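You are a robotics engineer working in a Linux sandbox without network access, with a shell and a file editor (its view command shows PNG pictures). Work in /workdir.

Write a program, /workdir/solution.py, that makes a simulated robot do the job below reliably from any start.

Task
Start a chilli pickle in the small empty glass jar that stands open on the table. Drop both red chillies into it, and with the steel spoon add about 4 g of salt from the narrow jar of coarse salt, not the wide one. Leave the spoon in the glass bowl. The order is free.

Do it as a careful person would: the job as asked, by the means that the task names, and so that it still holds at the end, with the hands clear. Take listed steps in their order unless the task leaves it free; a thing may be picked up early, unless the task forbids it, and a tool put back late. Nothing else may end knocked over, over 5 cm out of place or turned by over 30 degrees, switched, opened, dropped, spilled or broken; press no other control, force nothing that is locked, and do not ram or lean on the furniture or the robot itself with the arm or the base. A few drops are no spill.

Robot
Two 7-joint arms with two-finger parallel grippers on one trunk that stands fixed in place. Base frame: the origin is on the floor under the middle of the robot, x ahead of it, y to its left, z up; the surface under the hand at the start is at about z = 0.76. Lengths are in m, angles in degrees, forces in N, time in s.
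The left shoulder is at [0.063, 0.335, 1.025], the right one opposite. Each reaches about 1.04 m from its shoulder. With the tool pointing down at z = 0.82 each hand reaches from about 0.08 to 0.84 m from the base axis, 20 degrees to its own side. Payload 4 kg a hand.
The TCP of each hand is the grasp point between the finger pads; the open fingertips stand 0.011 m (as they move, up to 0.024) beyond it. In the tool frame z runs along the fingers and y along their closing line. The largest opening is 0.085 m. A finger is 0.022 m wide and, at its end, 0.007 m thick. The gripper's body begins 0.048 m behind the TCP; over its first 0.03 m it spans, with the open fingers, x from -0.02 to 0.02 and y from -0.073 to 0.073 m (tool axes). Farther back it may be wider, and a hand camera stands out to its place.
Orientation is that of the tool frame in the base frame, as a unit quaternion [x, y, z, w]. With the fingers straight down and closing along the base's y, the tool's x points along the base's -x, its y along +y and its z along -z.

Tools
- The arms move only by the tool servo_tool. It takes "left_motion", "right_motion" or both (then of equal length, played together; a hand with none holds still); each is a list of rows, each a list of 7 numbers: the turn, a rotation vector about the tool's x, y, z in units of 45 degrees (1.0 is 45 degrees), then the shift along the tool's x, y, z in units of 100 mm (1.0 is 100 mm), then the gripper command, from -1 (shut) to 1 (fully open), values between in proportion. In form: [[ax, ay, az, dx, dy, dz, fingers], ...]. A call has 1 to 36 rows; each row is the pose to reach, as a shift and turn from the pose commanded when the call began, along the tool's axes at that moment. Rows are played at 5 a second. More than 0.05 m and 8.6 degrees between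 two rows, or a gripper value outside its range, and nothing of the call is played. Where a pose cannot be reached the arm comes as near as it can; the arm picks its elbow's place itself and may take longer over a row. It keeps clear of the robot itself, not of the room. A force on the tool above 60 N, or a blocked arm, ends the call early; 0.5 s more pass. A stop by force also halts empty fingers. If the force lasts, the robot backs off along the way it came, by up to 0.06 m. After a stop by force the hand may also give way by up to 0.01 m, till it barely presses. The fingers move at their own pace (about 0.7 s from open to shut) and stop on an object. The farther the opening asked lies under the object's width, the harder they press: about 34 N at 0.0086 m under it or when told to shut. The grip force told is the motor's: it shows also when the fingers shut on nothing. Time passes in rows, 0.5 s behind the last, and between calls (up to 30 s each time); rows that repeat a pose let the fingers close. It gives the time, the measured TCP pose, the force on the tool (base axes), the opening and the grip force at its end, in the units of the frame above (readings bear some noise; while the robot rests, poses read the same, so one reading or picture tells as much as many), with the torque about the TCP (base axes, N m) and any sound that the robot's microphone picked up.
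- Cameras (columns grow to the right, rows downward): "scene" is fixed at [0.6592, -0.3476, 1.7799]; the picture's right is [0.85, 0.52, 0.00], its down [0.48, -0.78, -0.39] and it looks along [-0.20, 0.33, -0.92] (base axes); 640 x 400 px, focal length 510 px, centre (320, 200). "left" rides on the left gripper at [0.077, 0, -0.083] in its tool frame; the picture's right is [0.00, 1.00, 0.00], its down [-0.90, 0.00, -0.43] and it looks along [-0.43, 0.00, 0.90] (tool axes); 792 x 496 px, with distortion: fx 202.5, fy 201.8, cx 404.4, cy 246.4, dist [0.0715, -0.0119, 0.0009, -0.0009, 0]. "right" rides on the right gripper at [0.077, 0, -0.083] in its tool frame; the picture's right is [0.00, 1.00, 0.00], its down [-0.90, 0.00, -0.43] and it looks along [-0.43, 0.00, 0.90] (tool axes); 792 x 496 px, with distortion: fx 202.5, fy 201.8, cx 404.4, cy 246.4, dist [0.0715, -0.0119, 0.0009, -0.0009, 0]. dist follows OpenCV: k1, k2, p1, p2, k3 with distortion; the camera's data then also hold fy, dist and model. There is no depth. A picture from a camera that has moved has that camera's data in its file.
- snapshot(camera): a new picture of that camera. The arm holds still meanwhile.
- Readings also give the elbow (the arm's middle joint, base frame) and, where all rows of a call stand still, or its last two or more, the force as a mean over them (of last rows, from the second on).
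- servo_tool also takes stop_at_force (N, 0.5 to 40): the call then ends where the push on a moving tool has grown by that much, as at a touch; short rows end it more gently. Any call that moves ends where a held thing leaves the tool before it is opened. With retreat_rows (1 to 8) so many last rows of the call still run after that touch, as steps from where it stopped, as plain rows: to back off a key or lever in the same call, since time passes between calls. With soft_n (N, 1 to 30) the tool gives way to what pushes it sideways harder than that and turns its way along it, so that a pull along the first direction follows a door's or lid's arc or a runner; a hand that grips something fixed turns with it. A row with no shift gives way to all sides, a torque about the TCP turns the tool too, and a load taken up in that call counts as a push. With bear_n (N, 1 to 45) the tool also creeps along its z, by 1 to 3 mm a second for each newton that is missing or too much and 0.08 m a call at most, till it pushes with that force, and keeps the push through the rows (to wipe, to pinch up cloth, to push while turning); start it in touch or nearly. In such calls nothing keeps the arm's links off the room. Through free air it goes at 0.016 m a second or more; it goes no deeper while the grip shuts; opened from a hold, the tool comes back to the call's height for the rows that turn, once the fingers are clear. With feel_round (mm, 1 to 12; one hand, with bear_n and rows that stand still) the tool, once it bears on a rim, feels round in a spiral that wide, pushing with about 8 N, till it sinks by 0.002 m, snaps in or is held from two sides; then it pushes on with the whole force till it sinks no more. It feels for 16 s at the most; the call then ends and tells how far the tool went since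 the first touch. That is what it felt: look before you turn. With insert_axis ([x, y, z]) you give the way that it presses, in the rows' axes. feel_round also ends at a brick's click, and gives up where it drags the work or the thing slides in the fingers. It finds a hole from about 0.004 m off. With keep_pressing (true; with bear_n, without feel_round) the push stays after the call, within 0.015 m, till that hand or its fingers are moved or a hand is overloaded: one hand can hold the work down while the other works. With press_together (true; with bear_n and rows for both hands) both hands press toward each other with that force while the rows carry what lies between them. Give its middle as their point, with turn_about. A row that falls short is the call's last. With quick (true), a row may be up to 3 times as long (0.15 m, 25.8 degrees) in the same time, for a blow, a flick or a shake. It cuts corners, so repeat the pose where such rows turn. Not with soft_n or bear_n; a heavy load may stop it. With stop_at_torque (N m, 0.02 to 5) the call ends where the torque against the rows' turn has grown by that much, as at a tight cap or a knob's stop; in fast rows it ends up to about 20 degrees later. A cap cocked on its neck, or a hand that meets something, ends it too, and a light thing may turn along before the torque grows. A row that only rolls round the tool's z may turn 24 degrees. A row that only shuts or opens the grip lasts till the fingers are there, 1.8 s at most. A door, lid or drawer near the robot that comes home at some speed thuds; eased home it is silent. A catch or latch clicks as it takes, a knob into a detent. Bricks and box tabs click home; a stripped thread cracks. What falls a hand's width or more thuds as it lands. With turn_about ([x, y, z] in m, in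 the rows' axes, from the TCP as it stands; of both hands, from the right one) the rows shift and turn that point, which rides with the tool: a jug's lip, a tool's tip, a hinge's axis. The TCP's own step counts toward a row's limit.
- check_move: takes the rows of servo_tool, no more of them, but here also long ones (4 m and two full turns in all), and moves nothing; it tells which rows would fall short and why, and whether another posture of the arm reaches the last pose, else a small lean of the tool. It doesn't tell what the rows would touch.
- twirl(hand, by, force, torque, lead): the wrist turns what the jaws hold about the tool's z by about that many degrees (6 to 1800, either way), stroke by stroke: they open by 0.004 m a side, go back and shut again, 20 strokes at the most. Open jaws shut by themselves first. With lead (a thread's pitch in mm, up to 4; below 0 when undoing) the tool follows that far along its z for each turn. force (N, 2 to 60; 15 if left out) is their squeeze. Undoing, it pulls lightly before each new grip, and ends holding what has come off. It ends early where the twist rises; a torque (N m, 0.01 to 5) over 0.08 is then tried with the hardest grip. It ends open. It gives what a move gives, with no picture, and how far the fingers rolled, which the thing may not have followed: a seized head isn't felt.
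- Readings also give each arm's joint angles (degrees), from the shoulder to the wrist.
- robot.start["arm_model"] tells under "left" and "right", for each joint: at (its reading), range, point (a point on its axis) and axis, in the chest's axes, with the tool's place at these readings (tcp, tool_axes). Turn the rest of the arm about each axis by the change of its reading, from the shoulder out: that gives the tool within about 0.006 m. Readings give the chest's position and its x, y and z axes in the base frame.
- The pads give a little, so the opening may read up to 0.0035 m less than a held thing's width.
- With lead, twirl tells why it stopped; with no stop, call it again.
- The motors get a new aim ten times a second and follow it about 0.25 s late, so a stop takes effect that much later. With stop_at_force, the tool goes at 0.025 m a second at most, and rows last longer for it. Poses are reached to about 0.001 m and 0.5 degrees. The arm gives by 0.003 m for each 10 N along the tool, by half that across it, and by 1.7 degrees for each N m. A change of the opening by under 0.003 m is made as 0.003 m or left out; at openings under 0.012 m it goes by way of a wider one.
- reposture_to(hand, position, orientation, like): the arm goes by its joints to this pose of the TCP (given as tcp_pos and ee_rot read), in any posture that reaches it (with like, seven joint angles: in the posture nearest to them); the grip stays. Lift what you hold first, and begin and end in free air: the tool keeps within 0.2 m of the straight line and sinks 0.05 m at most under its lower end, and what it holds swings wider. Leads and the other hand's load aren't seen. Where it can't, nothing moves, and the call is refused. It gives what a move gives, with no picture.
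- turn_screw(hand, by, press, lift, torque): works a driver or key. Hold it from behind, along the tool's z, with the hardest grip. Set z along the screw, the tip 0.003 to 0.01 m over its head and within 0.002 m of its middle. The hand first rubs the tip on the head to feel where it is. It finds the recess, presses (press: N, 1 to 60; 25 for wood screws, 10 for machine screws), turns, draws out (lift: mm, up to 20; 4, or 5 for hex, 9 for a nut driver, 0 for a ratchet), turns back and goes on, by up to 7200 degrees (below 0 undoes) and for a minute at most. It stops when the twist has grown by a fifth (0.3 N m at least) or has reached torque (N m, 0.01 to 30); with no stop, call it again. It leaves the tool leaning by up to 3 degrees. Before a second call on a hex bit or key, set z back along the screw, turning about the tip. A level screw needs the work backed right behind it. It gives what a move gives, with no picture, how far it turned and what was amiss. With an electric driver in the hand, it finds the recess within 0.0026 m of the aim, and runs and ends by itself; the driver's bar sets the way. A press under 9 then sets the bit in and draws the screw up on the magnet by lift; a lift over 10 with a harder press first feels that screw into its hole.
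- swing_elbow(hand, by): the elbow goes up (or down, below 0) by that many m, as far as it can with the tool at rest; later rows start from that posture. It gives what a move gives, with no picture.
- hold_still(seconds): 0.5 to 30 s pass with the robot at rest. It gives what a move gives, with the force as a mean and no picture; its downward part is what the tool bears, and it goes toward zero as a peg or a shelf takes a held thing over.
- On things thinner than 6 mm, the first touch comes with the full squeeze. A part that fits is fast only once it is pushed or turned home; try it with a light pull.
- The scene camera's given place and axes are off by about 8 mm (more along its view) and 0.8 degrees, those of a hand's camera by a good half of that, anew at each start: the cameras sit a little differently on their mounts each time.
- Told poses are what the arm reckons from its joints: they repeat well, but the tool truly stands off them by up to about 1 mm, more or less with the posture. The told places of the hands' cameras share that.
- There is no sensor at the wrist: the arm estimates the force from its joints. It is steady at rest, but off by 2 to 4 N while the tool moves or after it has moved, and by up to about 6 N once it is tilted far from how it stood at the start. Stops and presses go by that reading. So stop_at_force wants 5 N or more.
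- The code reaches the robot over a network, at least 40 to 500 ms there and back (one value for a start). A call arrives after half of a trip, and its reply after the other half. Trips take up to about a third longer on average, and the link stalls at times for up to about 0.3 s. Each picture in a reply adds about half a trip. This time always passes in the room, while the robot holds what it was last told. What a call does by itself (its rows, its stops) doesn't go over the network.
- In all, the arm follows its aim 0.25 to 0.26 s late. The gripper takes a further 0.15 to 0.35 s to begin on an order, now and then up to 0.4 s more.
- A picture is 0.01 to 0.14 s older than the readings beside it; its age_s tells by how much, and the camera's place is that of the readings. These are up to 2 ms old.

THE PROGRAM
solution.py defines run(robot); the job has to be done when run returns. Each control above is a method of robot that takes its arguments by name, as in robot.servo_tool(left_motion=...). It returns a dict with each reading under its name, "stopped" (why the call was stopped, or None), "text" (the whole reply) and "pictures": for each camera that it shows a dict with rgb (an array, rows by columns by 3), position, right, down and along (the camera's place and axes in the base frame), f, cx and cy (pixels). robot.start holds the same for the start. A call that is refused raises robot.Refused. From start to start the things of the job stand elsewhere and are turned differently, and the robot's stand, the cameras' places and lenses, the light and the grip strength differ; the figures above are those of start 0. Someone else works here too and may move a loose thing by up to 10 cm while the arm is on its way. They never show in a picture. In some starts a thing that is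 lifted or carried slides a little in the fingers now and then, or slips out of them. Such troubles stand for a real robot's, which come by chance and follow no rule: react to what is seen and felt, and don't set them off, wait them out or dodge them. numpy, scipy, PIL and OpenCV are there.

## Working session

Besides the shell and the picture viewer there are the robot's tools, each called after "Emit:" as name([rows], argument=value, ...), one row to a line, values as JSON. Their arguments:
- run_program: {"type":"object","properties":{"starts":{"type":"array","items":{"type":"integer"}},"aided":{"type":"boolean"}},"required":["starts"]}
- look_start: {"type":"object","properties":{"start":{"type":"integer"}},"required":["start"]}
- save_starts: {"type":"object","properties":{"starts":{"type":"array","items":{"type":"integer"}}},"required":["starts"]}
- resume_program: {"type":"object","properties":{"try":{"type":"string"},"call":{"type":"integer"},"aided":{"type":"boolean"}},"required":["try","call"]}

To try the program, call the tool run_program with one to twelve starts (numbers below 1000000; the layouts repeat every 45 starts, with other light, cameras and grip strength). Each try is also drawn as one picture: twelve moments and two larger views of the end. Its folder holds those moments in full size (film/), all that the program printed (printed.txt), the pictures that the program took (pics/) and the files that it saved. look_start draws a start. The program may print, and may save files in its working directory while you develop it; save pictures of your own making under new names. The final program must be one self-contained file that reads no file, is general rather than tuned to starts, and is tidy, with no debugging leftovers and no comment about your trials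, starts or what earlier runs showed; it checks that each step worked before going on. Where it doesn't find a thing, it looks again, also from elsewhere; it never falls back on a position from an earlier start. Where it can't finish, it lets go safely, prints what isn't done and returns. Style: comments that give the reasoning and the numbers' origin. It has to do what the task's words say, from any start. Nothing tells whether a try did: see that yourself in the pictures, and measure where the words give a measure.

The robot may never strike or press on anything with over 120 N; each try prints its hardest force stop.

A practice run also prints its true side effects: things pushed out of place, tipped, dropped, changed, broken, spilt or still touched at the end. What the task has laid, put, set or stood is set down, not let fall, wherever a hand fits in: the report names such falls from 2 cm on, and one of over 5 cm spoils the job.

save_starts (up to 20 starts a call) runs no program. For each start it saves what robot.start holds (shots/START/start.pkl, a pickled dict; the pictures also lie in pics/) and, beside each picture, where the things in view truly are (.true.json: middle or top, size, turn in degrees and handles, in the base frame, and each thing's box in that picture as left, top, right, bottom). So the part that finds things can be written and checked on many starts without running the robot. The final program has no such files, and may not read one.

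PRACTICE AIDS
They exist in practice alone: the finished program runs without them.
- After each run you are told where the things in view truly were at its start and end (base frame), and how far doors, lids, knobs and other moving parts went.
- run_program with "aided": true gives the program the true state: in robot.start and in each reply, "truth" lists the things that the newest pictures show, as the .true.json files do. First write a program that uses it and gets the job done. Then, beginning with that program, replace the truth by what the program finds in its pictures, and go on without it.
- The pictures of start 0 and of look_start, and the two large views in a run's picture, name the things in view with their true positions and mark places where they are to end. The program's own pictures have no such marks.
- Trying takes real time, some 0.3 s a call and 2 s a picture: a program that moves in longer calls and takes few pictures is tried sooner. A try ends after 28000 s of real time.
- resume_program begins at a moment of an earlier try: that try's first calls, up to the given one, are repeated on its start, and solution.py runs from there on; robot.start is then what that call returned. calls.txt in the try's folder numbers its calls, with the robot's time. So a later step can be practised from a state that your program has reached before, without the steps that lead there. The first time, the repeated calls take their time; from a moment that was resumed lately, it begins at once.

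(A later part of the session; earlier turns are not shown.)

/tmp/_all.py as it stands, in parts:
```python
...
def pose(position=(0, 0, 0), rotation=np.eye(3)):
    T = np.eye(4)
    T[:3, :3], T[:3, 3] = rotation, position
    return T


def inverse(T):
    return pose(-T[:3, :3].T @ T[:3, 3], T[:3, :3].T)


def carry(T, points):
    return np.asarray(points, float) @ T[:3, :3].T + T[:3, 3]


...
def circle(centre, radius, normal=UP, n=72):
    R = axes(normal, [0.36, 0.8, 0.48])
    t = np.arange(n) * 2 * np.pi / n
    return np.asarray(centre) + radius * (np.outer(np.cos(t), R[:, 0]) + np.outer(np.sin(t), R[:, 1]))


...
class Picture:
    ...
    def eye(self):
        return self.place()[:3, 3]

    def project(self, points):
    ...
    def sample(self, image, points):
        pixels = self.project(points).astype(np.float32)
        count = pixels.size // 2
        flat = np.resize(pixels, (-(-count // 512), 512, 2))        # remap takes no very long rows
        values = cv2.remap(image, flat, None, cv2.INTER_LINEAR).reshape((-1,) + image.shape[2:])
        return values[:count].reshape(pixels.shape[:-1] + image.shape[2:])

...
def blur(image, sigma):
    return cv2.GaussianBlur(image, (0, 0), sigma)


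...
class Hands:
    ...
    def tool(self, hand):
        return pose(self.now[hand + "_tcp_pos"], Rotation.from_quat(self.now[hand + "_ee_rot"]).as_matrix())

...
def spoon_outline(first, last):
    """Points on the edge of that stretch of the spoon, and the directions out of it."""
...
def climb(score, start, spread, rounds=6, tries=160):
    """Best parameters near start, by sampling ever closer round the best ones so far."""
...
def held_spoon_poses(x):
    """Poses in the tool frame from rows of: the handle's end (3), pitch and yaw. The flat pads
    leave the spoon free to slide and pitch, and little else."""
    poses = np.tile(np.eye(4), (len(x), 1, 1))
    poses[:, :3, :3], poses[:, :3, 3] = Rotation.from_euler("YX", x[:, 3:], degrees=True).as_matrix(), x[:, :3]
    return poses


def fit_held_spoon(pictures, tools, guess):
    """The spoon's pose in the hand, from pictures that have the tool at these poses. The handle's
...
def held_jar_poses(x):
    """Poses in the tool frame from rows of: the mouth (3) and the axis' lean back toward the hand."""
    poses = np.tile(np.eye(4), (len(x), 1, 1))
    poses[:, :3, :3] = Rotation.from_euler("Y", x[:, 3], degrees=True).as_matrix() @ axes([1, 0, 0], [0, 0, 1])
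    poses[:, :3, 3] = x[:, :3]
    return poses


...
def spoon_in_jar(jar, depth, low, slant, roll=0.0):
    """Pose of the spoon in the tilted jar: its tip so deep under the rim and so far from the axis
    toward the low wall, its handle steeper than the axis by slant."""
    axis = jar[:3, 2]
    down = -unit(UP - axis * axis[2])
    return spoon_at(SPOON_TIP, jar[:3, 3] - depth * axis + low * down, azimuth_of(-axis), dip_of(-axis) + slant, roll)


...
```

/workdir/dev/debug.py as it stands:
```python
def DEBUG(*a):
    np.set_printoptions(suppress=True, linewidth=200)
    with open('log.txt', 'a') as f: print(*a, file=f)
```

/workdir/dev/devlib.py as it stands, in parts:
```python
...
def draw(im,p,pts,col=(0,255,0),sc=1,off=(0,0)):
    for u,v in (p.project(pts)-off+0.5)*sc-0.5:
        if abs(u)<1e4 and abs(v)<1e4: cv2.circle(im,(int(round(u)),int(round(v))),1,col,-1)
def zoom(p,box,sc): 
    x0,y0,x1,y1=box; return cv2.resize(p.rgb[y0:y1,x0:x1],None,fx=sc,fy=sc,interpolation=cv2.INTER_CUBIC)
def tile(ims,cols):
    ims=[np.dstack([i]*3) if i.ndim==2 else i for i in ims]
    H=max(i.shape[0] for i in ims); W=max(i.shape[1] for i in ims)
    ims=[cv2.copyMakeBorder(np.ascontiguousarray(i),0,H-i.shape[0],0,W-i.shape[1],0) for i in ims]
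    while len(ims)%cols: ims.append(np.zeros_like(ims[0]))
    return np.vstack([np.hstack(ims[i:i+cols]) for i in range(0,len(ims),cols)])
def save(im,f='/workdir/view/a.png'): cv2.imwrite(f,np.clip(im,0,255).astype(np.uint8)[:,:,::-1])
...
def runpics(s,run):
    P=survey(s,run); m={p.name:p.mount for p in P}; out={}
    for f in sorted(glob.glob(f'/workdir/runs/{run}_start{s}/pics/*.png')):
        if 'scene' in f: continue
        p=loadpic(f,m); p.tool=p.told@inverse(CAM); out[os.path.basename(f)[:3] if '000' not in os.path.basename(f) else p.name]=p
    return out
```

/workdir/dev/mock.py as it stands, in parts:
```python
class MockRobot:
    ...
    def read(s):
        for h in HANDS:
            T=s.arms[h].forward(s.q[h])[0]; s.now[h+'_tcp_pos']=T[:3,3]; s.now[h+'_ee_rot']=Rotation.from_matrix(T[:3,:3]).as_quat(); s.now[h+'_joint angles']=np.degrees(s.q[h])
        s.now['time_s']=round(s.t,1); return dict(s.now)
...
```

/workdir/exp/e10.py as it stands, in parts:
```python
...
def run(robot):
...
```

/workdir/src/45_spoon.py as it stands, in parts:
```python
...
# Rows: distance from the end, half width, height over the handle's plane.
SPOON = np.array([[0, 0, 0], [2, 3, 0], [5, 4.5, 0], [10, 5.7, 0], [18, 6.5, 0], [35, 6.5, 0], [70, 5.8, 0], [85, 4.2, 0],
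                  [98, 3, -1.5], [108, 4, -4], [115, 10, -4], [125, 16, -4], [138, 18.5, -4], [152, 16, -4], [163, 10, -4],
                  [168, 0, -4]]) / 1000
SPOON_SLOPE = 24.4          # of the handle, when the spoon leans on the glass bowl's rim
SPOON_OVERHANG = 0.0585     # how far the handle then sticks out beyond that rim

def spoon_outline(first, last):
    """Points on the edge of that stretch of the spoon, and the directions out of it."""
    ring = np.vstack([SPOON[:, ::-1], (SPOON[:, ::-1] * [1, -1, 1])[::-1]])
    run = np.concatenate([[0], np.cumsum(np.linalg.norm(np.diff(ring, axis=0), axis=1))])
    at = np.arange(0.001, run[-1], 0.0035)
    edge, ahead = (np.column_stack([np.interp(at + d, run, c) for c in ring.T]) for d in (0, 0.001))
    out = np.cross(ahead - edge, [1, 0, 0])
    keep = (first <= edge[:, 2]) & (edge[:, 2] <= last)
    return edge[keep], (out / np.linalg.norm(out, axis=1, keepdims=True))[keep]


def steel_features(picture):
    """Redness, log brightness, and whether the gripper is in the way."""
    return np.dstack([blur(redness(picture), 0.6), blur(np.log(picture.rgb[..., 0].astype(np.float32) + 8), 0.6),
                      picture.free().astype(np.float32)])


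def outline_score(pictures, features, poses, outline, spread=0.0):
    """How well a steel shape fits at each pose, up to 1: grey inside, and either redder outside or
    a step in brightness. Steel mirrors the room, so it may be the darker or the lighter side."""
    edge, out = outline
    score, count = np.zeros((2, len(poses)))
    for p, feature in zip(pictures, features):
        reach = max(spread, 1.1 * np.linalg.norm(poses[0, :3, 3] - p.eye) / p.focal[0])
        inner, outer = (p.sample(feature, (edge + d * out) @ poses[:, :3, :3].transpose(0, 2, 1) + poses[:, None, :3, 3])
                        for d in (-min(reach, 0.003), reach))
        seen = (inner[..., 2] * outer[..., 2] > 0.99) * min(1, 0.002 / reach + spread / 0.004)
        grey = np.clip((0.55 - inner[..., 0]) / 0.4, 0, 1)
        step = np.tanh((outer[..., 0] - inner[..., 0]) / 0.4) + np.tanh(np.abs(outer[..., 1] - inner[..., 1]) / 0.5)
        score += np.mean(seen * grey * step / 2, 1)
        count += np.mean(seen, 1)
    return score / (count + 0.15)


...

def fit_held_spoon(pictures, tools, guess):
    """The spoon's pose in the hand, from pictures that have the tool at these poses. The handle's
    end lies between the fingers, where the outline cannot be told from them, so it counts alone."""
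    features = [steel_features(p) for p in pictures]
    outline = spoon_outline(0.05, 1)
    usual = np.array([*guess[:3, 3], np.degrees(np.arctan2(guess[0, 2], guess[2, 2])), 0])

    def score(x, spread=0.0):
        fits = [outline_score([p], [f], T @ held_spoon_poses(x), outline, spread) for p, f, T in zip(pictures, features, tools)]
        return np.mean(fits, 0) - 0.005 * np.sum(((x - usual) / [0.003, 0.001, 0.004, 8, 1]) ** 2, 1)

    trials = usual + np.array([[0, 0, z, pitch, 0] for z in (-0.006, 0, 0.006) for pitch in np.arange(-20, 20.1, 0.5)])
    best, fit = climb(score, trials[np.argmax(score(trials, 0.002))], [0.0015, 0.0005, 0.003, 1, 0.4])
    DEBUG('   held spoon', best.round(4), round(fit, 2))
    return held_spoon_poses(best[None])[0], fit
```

View /workdir/view/a.png

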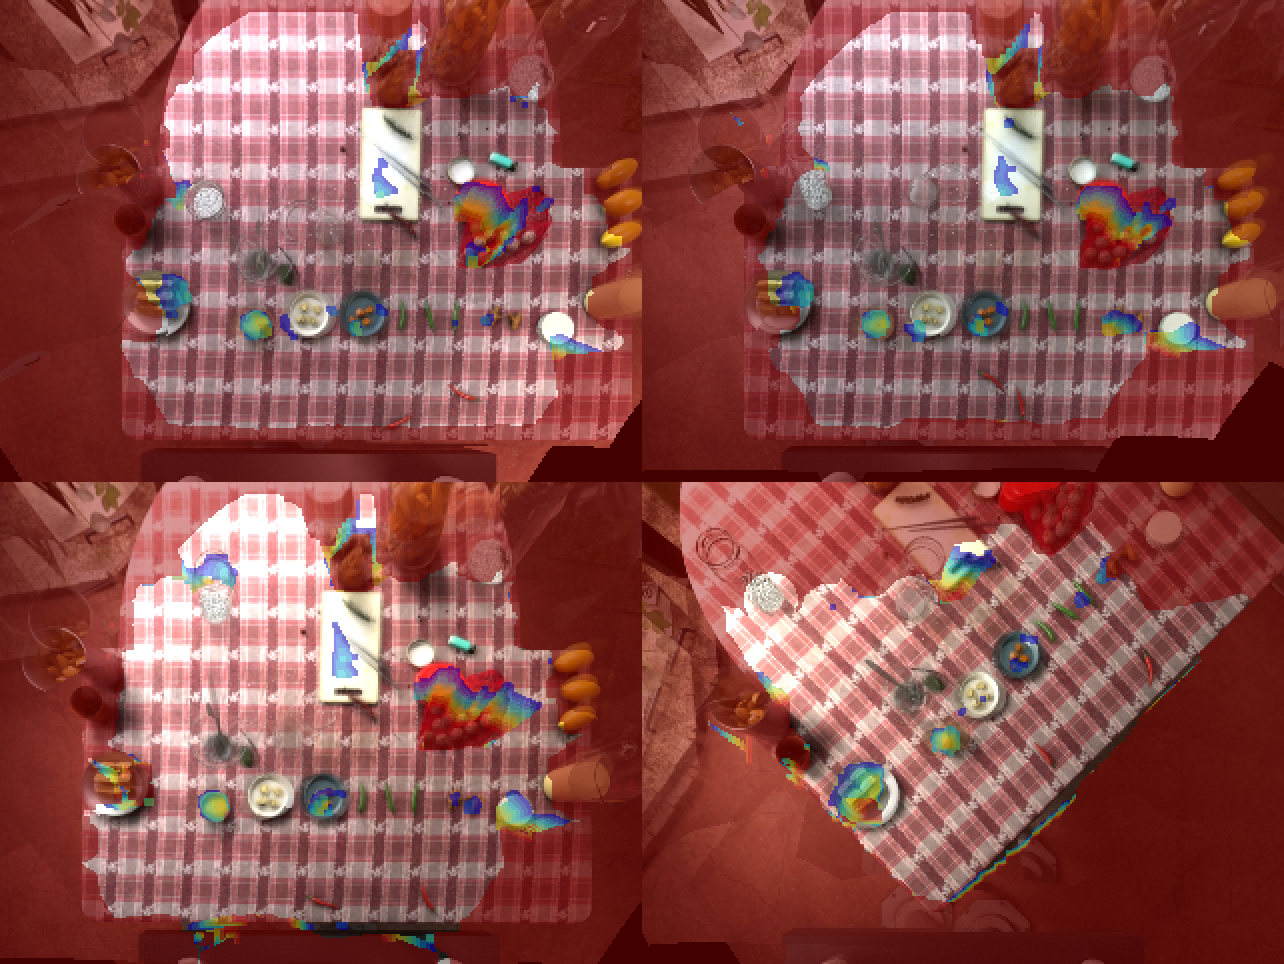

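```bash
cd /workdir && cat > /tmp/d.py <<'E'
exec(open('/workdir/dev/devlib.py').read())
# (start, left pic, believed jar in hand, depth, low, right pic, believed spoon in hand)
CASES=[(6,'050',[0.0682,-0.0007,-0.0243,20.8943],.025,.003,'048',[0.0045,0.0004,-0.0168,-2.7148,0.0166]),
(4,'053',[0.0631,0.0003,-0.0219,22.1522],.025,.003,'050',[0,0,-0.017,0,0]),
(9,'052',[0.0678,-0.0002,-0.024,21.1234],.025,.003,'049',[0.005,0,-0.0199,-3.1924,0.2701]),
(6,'092',[0.0684,-0.001,-0.0238,20.7667],.025,.003,'090',[0.0065,0.001,-0.0178,-3.4661,0.2322]),
(6,'058',[0.0682,-0.0007,-0.0243,20.8943],.015,.008,'048',[0.0045,0.0004,-0.0168,-2.7148,0.0166]),
(4,'060',[0.0631,0.0003,-0.0219,22.1522],.015,.008,'050',[0,0,-0.017,0,0]),
(9,'059',[0.0678,-0.0002,-0.024,21.1234],.015,.008,'049',[0.005,0,-0.0199,-3.1924,0.2701]),
(6,'099',[0.0684,-0.001,-0.0238,20.7667],.015,.008,'090',[0.0065,0.001,-0.0178,-3.4661,0.2322]),
(6,'056',[0.0682,-0.0007,-0.0243,20.8943],.025,.003,'048',[0.0045,0.0004,-0.0168,-2.7148,0.0166]),
(4,'058',[0.0631,0.0003,-0.0219,22.1522],.025,.003,'050',[0,0,-0.017,0,0]),
(9,'057',[0.0678,-0.0002,-0.024,21.1234],.025,.003,'049',[0.005,0,-0.0199,-3.1924,0.2701]),
(6,'097',[0.0684,-0.001,-0.0238,20.7667],.025,.003,'090',[0.0065,0.001,-0.0178,-3.4661,0.2322])]
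Q={s:runpics(s,'011') for s in (4,6,9)}
def case(c):
    s,k,j,d,w,kr,h=c; p=Q[s][k]; p.opening=0.075; jar=p.tool@held_jar_poses(np.array([j]))[0]
    sp=spoon_in_jar(jar,d,w,-10); H=held_spoon_poses(np.array([h]))[0]; Q[s][kr].opening=0.013
    return p,jar,sp,sp@inverse(H),H,Q[s][kr]
E
cat > /tmp/c.py <<'E'
exec(open('/tmp/d.py').read())
ims=[]
for c in CASES[:6]:
    p,jar,sp,T,H,pr=case(c); box=(210,0,610,360); im=zoom(p,box,1.3)
    draw(im,p,carry(sp,spoon_outline(0.1,1)[0]),(0,255,0),sc=1.3,off=box[:2])
    for r in (0.0313,0.028): draw(im,p,circle(jar[:3,3],r,jar[:3,2]),(0,255,255),sc=1.3,off=box[:2])
    ims.append(im); print(carry(inverse(sp),p.eye))
save(tile(ims,3))
E
python3 /tmp/c.py
```

```text
cal 6 724 3.5
[ 0.03676736 -0.02536577  0.12721955]
[ 0.04657439 -0.03449939  0.11606814]
[ 0.04255967 -0.0295431   0.12760677]
[ 0.03716173 -0.02578289  0.12738798]
[ 0.03995945 -0.02536031  0.13793667]
[ 0.04974978 -0.03451292  0.12678231]
```

View /workdir/view/a.png

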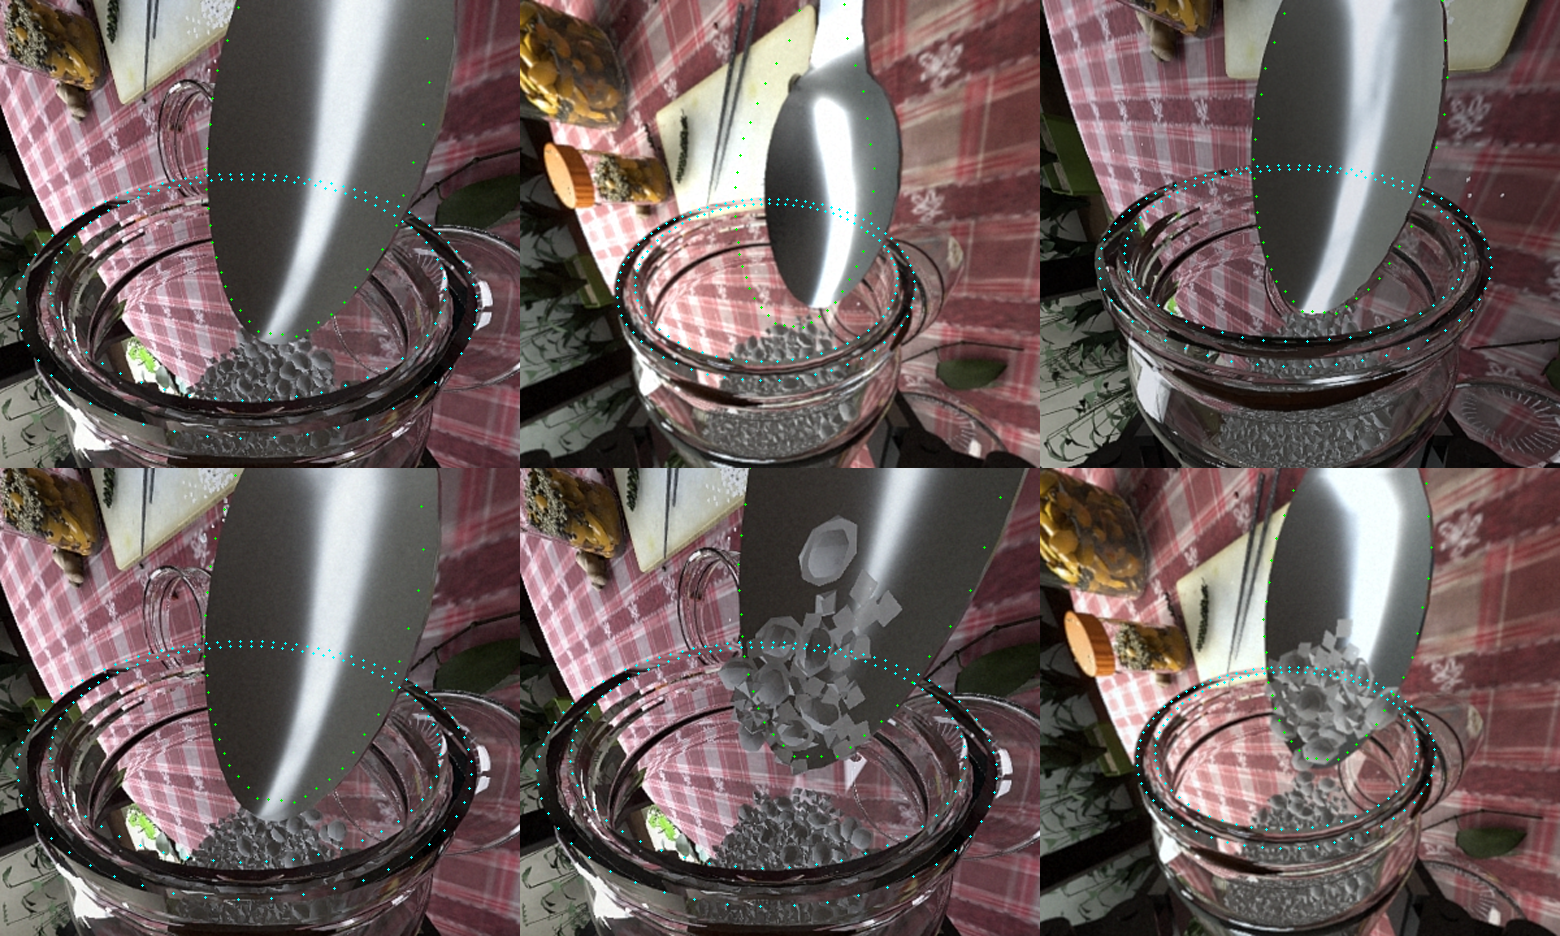

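```bash
cd /workdir && cat > /tmp/c.py <<'E'
exec(open('/tmp/d.py').read())
def bowl(shape,n=90):
    zc,W,k,h=shape; t=np.linspace(-2.6,2.6,n); u=np.cos(t); L=0.168-zc
    e=np.column_stack([np.full(n,-0.004)+h*u*u,W*np.sin(t)*(1-k*u),zc+L*u]); return e
def sc(p,g,poses,e):
    pts=e@poses[:,:3,:3].transpose(0,2,1)+poses[:,None,:3,3]
    px=p.project(pts); run=np.gradient(px,axis=1); run/=np.linalg.norm(run,axis=-1,keepdims=True)
    G=p.sample(g,pts); a=0
    for c in (0,2): a=a+(G[...,c]*run[...,1]-G[...,c+1]*run[...,0])**2
    inside=(px[...,1]>3)
    return np.sum(np.tanh(np.sqrt(a)/0.06)*inside,1)/(inside.sum(1)+5)
def grads(p,s):
    L=np.log(p.rgb.astype(np.float32)+10); out=[]
    for im in (L[...,0],2*(L[...,0]-L[...,1])):
        im=blur(im,s); out+=[cv2.Sobel(im,cv2.CV_32F,1,0,scale=s/8),cv2.Sobel(im,cv2.CV_32F,0,1,scale=s/8)]
    return np.dstack(out)
D=[]
for c in CASES[:4]:
    p,jar,sp,T,H,pr=case(c); H,_=fit_held_spoon([pr],[pr.tool],H)
    D.append((p,T,H,[grads(p,s) for s in (4,2,1.2)]))
def poses(T,H,x):
    P=np.tile(np.eye(4),(len(x),1,1)); P[:,:3,:3]=Rotation.from_euler('YXZ',np.column_stack([x[:,0]/0.135,-x[:,1]/0.135,x[:,3]])).as_matrix(); P[:,2,3]=x[:,2]
    return T@P@H
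shape=np.array([0.14,0.0185,0.05,0]); X=[np.zeros(4) for _ in D]
for it in range(3):
    for i,(p,T,H,G) in enumerate(D):
        for g,s in zip(G[(it>0):],(0.002,0.0008,0.0004)[(it>0):]):
            X[i],f=climb(lambda x:sc(p,g,poses(T,H,x),bowl(shape))-0.01*(x[:,3]/0.03)**2,X[i],[s,s,s,0.01])
        print(i,X[i].round(4),round(f,2))
    def tot(S): return np.array([np.mean([sc(p,G[1+(it>0)],poses(T,H,x[None]),bowl(s))[0] for (p,T,H,G),x in zip(D,X)]) for s in S])
    shape,f=climb(tot,shape,[0.001,1e-9,0.03,0.0005],tries=72); print('shape',shape,f)
ims=[]
for (p,T,H,G),x in zip(D,X):
    box=(300,0,600,300); im=zoom(p,box,1.3); draw(im,p,carry(poses(T,H,x[None])[0],bowl(shape)),(0,255,0),sc=1.3,off=box[:2]); ims.append(im)
save(tile(ims,4))
E
python3 /tmp/c.py
```

```text
   held spoon [ 0.0076  0.0002 -0.0173 -3.7036  0.37  ] 0.3
   held spoon [ 0.0009 -0.0001 -0.0125 -8.0524 -0.1856] 0.17
   held spoon [ 0.0067  0.0007 -0.0208 -3.7218  0.557 ] 0.28
   held spoon [ 0.0085  0.0006 -0.019  -3.6776  0.714 ] 0.3
0 [ 0.0022 -0.0027  0.0005 -0.005 ] 0.81
1 [ 0.0081 -0.0001 -0.0052  0.0147] 0.93
2 [-0.      0.0015  0.0002  0.026 ] 0.87
3 [ 0.002  -0.002   0.0036  0.0094] 0.81
shape [0.13995161 0.0185     0.06334688 0.00000763] 0.8766584492018391
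0 [ 0.0022 -0.0028  0.0006 -0.0133] 0.82
1 [ 0.0081 -0.0002 -0.0051  0.0159] 0.93
2 [-0.0001  0.0016  0.0003  0.0328] 0.88
3 [ 0.002  -0.002   0.0037  0.0099] 0.81
shape [0.13994988 0.0185     0.06483943 0.00001305] 0.862493247189642
0 [ 0.0021 -0.0028  0.0006 -0.0131] 0.82
1 [ 0.0081 -0.0002 -0.0051  0.0142] 0.93
2 [-0.0001  0.0016  0.0003  0.0343] 0.88
3 [ 0.002  -0.002   0.0037  0.0115] 0.81
shape [0.13994474 0.0185     0.06603942 0.0000185 ] 0.8631891324401562
```

View /workdir/view/a.png

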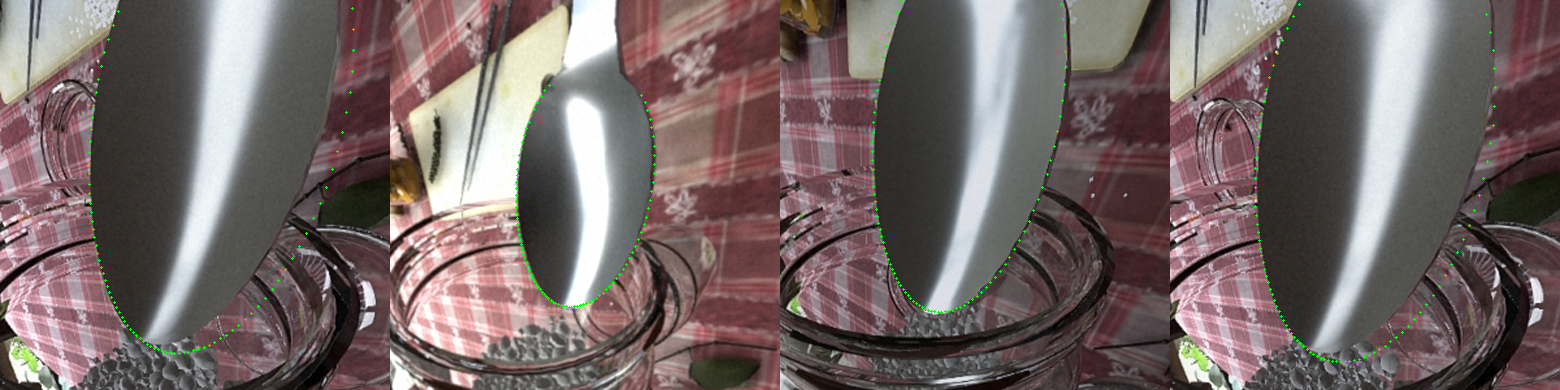

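```bash
cd /workdir && python3 - <<'E'
f='src/45_spoon.py'; s=open(f).read()
old=s[s.index("SPOON = np.array("):s.index("SPOON_SLOPE")]
s=s.replace(old,'''# The bowl is an ellipse of 56 by 37 mm, a little narrower toward the tip.
SPOON = np.array([[0, 0, 0], [2, 3, 0], [5, 4.5, 0], [10, 5.7, 0], [18, 6.5, 0], [35, 6.5, 0], [70, 5.8, 0], [85, 4.2, 0],
                  [98, 3, -1.5], [108, 4, -4]] + [[140 + 28 * np.cos(t), 18.5 * np.sin(t) * (1 - 0.065 * np.cos(t)), -4]
                                                  for t in np.linspace(2.8, 0, 18)]) / 1000
''')
s=s.replace('''def spoon_outline(first, last):''','''def spoon_outline(first, last, step=0.0035):''').replace('np.arange(0.001, run[-1], 0.0035)','np.arange(0.001, run[-1], step)')
s=s.replace('''1.1 * np.linalg.norm(poses[0, :3, 3] - p.eye) / p.focal[0])''','''0.0005, 1.1 * np.linalg.norm(carry(poses[0], edge.mean(0)) - p.eye) / p.focal[0])''')
old=s[s.index("def fit_held_spoon"):]
s=s.replace(old,'''def fit_held_spoon(picture, tool, guess, close=False):
    """The spoon's pose in the hand whose tool is at that pose, and how well it fits. That hand's own
    camera finds a spoon that has pitched far, but sees it end on; the other's, from close by, shows its bowl exactly."""
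    features = [steel_features(picture)]
    outline = spoon_outline(0.115, 1, 0.0015) if close else spoon_outline(0.05, 1)
    usual = np.array([*guess[:3, 3], *Rotation.from_matrix(guess[:3, :3]).as_euler("YXZ", degrees=True)[:2]])
    loose = np.array([0.001, 0.0005, 0.003, 1.5, 1.0] if close else [0.002, 0.0005, 0.003, 8, 0.5])

    def score(x, spread=0.0):
        return (outline_score([picture], features, tool @ held_spoon_poses(x), outline, spread)
                - 0.004 * np.sum(((x - usual) / loose) ** 2, 1))

    best, _ = climb(lambda x: score(x, 0.0015), usual, loose, rounds=3, tries=600)
    best, fit = climb(score, best, np.minimum(loose / 3, 1))
    DEBUG('   held spoon', close, best.round(4), round(fit, 2), carry(held_spoon_poses(best[None])[0], (-0.004, 0, 0.168)).round(4))
    return held_spoon_poses(best[None])[0], fit
''')
open(f,'w').write(s)
E
cat > /tmp/c.py <<'E'
exec(open('/tmp/d.py').read())
ims=[]; R=[]
for c in CASES:
    p,jar,sp,T,H,pr=case(c); 
    if len(ims)<4: H,_=fit_held_spoon(pr,pr.tool,pose((0,0,-0.017)))
    H,_=fit_held_spoon(p,T,H,True); R.append((p,T@H))
    box=(300,0,600,300); im=zoom(p,box,1.3); draw(im,p,carry(T@H,spoon_outline(0.1,1,0.001)[0]),(0,255,0),sc=1.3,off=box[:2]); ims.append(im)
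save(tile(ims,4)); pickle.dump([r[1] for r in R],open('/tmp/sp.pkl','wb'))
E
python3 /tmp/c.py
```

```text
   held spoon False [ 0.0005  0.0001 -0.0184 -0.2283  0.435 ] 0.46 [-0.0042 -0.0012  0.1495]
   held spoon True [-0.0004  0.0002 -0.0191 -0.7748  0.1261] 0.36 [-0.0067 -0.0002  0.1489]
   held spoon False [ 0.0012  0.0001 -0.0116 -8.5102 -0.1386] 0.32 [-0.0276  0.0005  0.154 ]
   held spoon True [ 0.0022  0.0003 -0.0175 -6.2301 -0.1045] 0.36 [-0.02    0.0006  0.1491]
   held spoon False [ 0.0019  0.0002 -0.0172 -2.4441  0.205 ] 0.43 [-0.0093 -0.0004  0.1505]
   held spoon True [ 0.0026  0.0003 -0.0204 -2.5468 -0.2957] 0.43 [-0.0089  0.0012  0.1473]
   held spoon False [ 0.0008  0.0001 -0.0191 -0.2006  0.4366] 0.46 [-0.0038 -0.0012  0.1489]
   held spoon True [ 0.0001  0.0002 -0.018  -0.6899  0.2899] 0.37 [-0.0059 -0.0006  0.15  ]
   held spoon True [ 0.0045  0.0002 -0.0177 -2.9112 -0.0005] 0.32 [-0.0081  0.0002  0.1499]
   held spoon True [-0.0005 -0.0002 -0.0159  0.1375 -0.098 ] 0.41 [-0.0041  0.0001  0.1521]
   held spoon True [ 0.0042 -0.     -0.0187 -2.3714 -0.8278] 0.36 [-0.0068  0.0024  0.149 ]
   held spoon True [ 0.0063  0.0008 -0.0151 -2.5585  0.9733] 0.32 [-0.0052 -0.002   0.1526]
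   held spoon True [ 0.0043  0.0002 -0.0188 -2.5152 -0.1494] 0.35 [-0.0071  0.0006  0.1489]
   held spoon True [ 0.     -0.     -0.0172 -0.2034  0.0078] 0.34 [-0.0046 -0.      0.1508]
   held spoon True [ 0.0046  0.     -0.0206 -2.9325 -0.6673] 0.4 [-0.008   0.002   0.1469]
   held spoon True [ 0.0061  0.0006 -0.0174 -3.0329  0.6192] 0.32 [-0.0067 -0.0012  0.1502]
```

View /workdir/view/a.png

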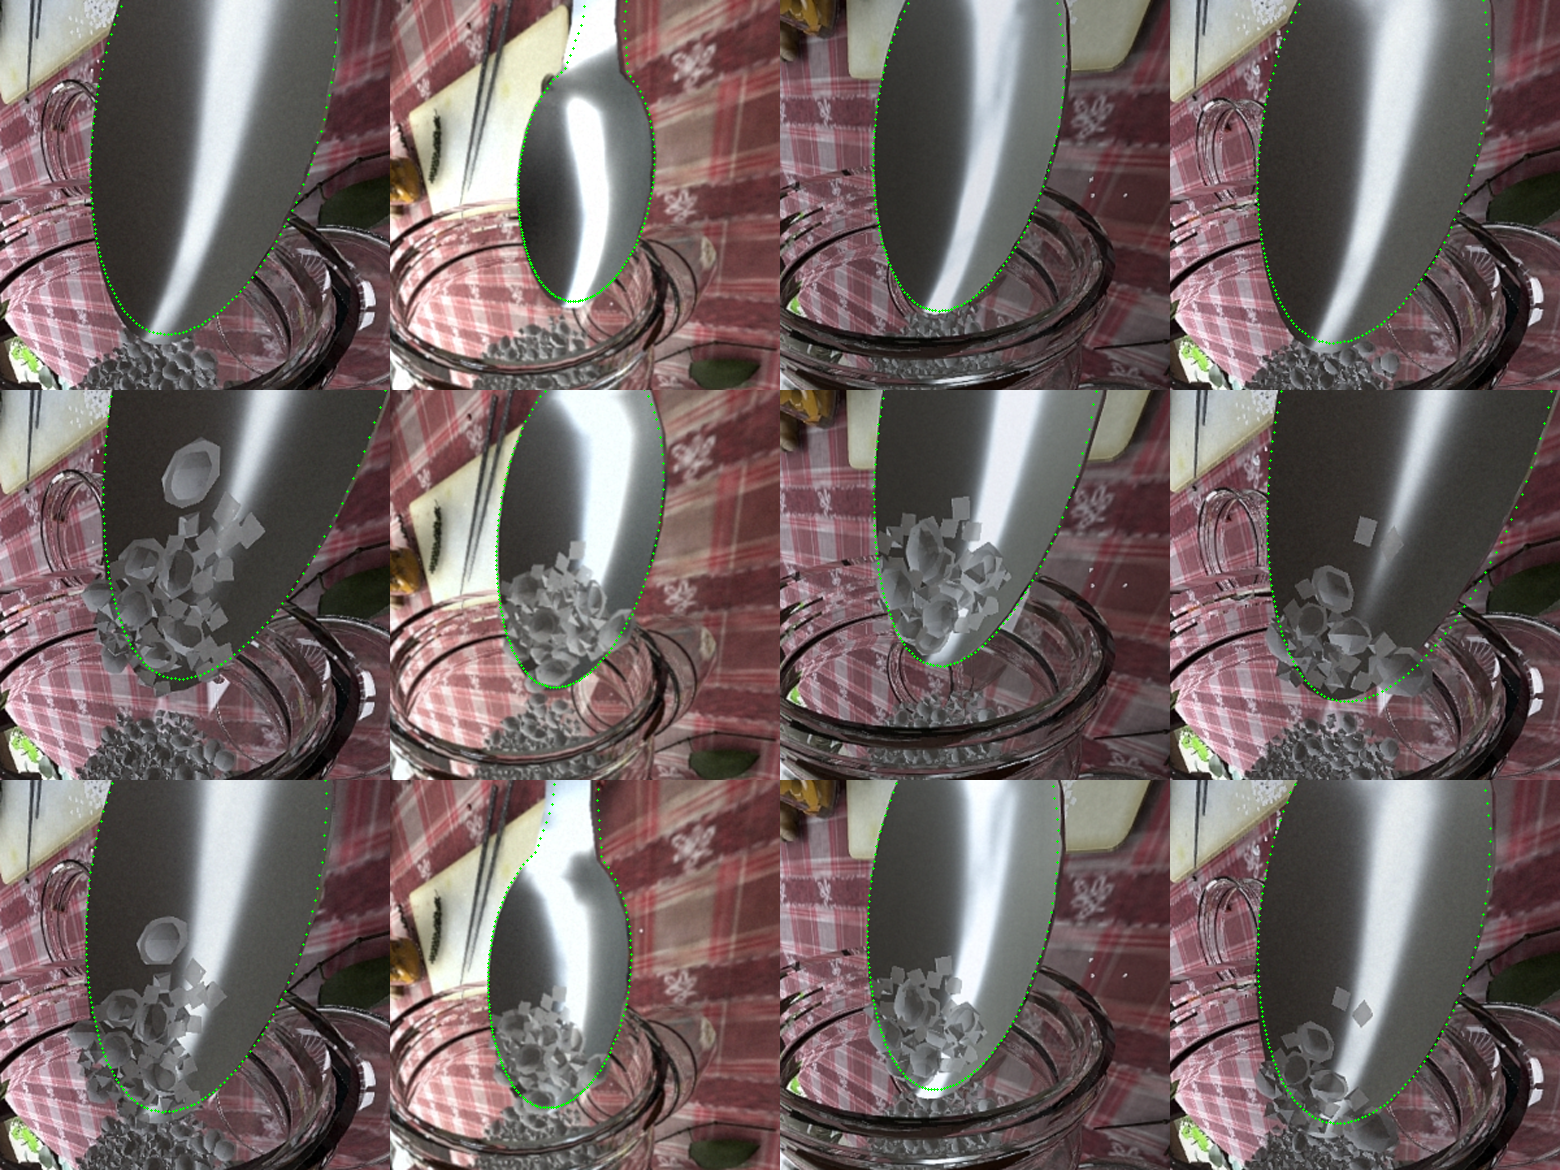

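```bash
cd /workdir && ls -la . src dev exp && wc -l src/*.py
```

```text
.:
total 120
drwxr-xr-x 11 agent agent  4096 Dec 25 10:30 .
drwxr-xr-x 22 root  root   4096 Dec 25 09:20 ..
drwxr-xr-x  2 agent agent  4096 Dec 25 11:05 __pycache__
drwxr-xr-x  2 agent agent  4096 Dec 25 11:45 dev
drwxr-xr-x  2 agent agent  4096 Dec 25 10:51 exp
drwxr-xr-x  2 agent agent  4096 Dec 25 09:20 pics
drwxr-xr-x 22 agent agent  4096 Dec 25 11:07 runs
drwxr-xr-x 32 agent agent  4096 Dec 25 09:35 shots
-rw-r--r--  1 agent agent 67047 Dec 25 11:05 solution.py
drwxr-xr-x  2 agent agent  4096 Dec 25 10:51 src
drwxr-xr-x  3 agent agent  4096 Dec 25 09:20 start0
drwxr-xr-x  2 agent agent  4096 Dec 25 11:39 view

dev:
total 124
drwxr-xr-x  2 agent agent 4096 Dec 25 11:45 .
drwxr-xr-x 11 agent agent 4096 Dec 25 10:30 ..
-rw-r--r--  1 agent agent 5417 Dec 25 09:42 base.py
-rwxr-xr-x  1 agent agent  192 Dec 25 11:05 build.sh
-rw-r--r--  1 agent agent  379 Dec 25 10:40 cache_009_1.pkl
-rw-r--r--  1 agent agent  379 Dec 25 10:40 cache_009_18.pkl
-rw-r--r--  1 agent agent  379 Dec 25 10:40 cache_009_3.pkl
-rw-r--r--  1 agent agent  379 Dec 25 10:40 cache_009_4.pkl
-rw-r--r--  1 agent agent  379 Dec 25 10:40 cache_009_5.pkl
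-rw-r--r--  1 agent agent  379 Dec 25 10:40 cache_009_6.pkl
-rw-r--r--  1 agent agent  379 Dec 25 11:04 cache_010_1.pkl
-rw-r--r--  1 agent agent  379 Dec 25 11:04 cache_010_4.pkl
-rw-r--r--  1 agent agent  379 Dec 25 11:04 cache_010_6.pkl
-rw-r--r--  1 agent agent  379 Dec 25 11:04 cache_010_9.pkl
-rw-r--r--  1 agent agent  379 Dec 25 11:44 cache_011_1.pkl
-rw-r--r--  1 agent agent  379 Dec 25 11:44 cache_011_4.pkl
-rw-r--r--  1 agent agent  379 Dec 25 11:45 cache_011_6.pkl
-rw-r--r--  1 agent agent  379 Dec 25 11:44 cache_011_9.pkl
-rw-r--r--  1 agent agent 1012 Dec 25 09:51 cam.py
-rw-r--r--  1 agent agent  741 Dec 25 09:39 crop.py
-rw-r--r--  1 agent agent  124 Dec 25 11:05 debug.py
-rw-r--r--  1 agent agent 2619 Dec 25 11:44 devlib.py
-rw-r--r--  1 agent agent 1616 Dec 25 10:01 exp1.py
-rw-r--r--  1 agent agent 1678 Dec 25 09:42 kin.py
-rw-r--r--  1 agent agent 2863 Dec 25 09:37 lib0.py
-rw-r--r--  1 agent agent 3677 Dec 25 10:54 mock.py
-rw-r--r--  1 agent agent  601 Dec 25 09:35 mont.py
-rw-r--r--  1 agent agent  379 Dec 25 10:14 mount2.pkl
-rw-r--r--  1 agent agent  854 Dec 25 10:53 t.py
-rw-r--r--  1 agent agent  286 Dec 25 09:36 truth.py

exp:
total 16
drwxr-xr-x  2 agent agent 4096 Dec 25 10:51 .
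drwxr-xr-x 11 agent agent 4096 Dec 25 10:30 ..
-rw-r--r--  1 agent agent 3241 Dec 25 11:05 e10.py
-rw-r--r--  1 agent agent  534 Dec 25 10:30 survey.py

src:
total 80
drwxr-xr-x  2 agent agent  4096 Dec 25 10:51 .
drwxr-xr-x 11 agent agent  4096 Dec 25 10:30 ..
-rw-r--r--  1 agent agent  2651 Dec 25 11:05 10_geometry.py
-rw-r--r--  1 agent agent  8065 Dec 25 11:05 20_camera.py
-rw-r--r--  1 agent agent 19324 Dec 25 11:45 30_arms.py
-rw-r--r--  1 agent agent  5945 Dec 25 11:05 40_seeing.py
-rw-r--r--  1 agent agent  6456 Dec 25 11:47 45_spoon.py
-rw-r--r--  1 agent agent  3108 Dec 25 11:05 47_jar.py
-rw-r--r--  1 agent agent 18497 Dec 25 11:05 60_job.py
   95 src/10_geometry.py
  174 src/20_camera.py
  334 src/30_arms.py
  102 src/40_seeing.py
  114 src/45_spoon.py
   58 src/47_jar.py
  354 src/60_job.py
 1231 total
```

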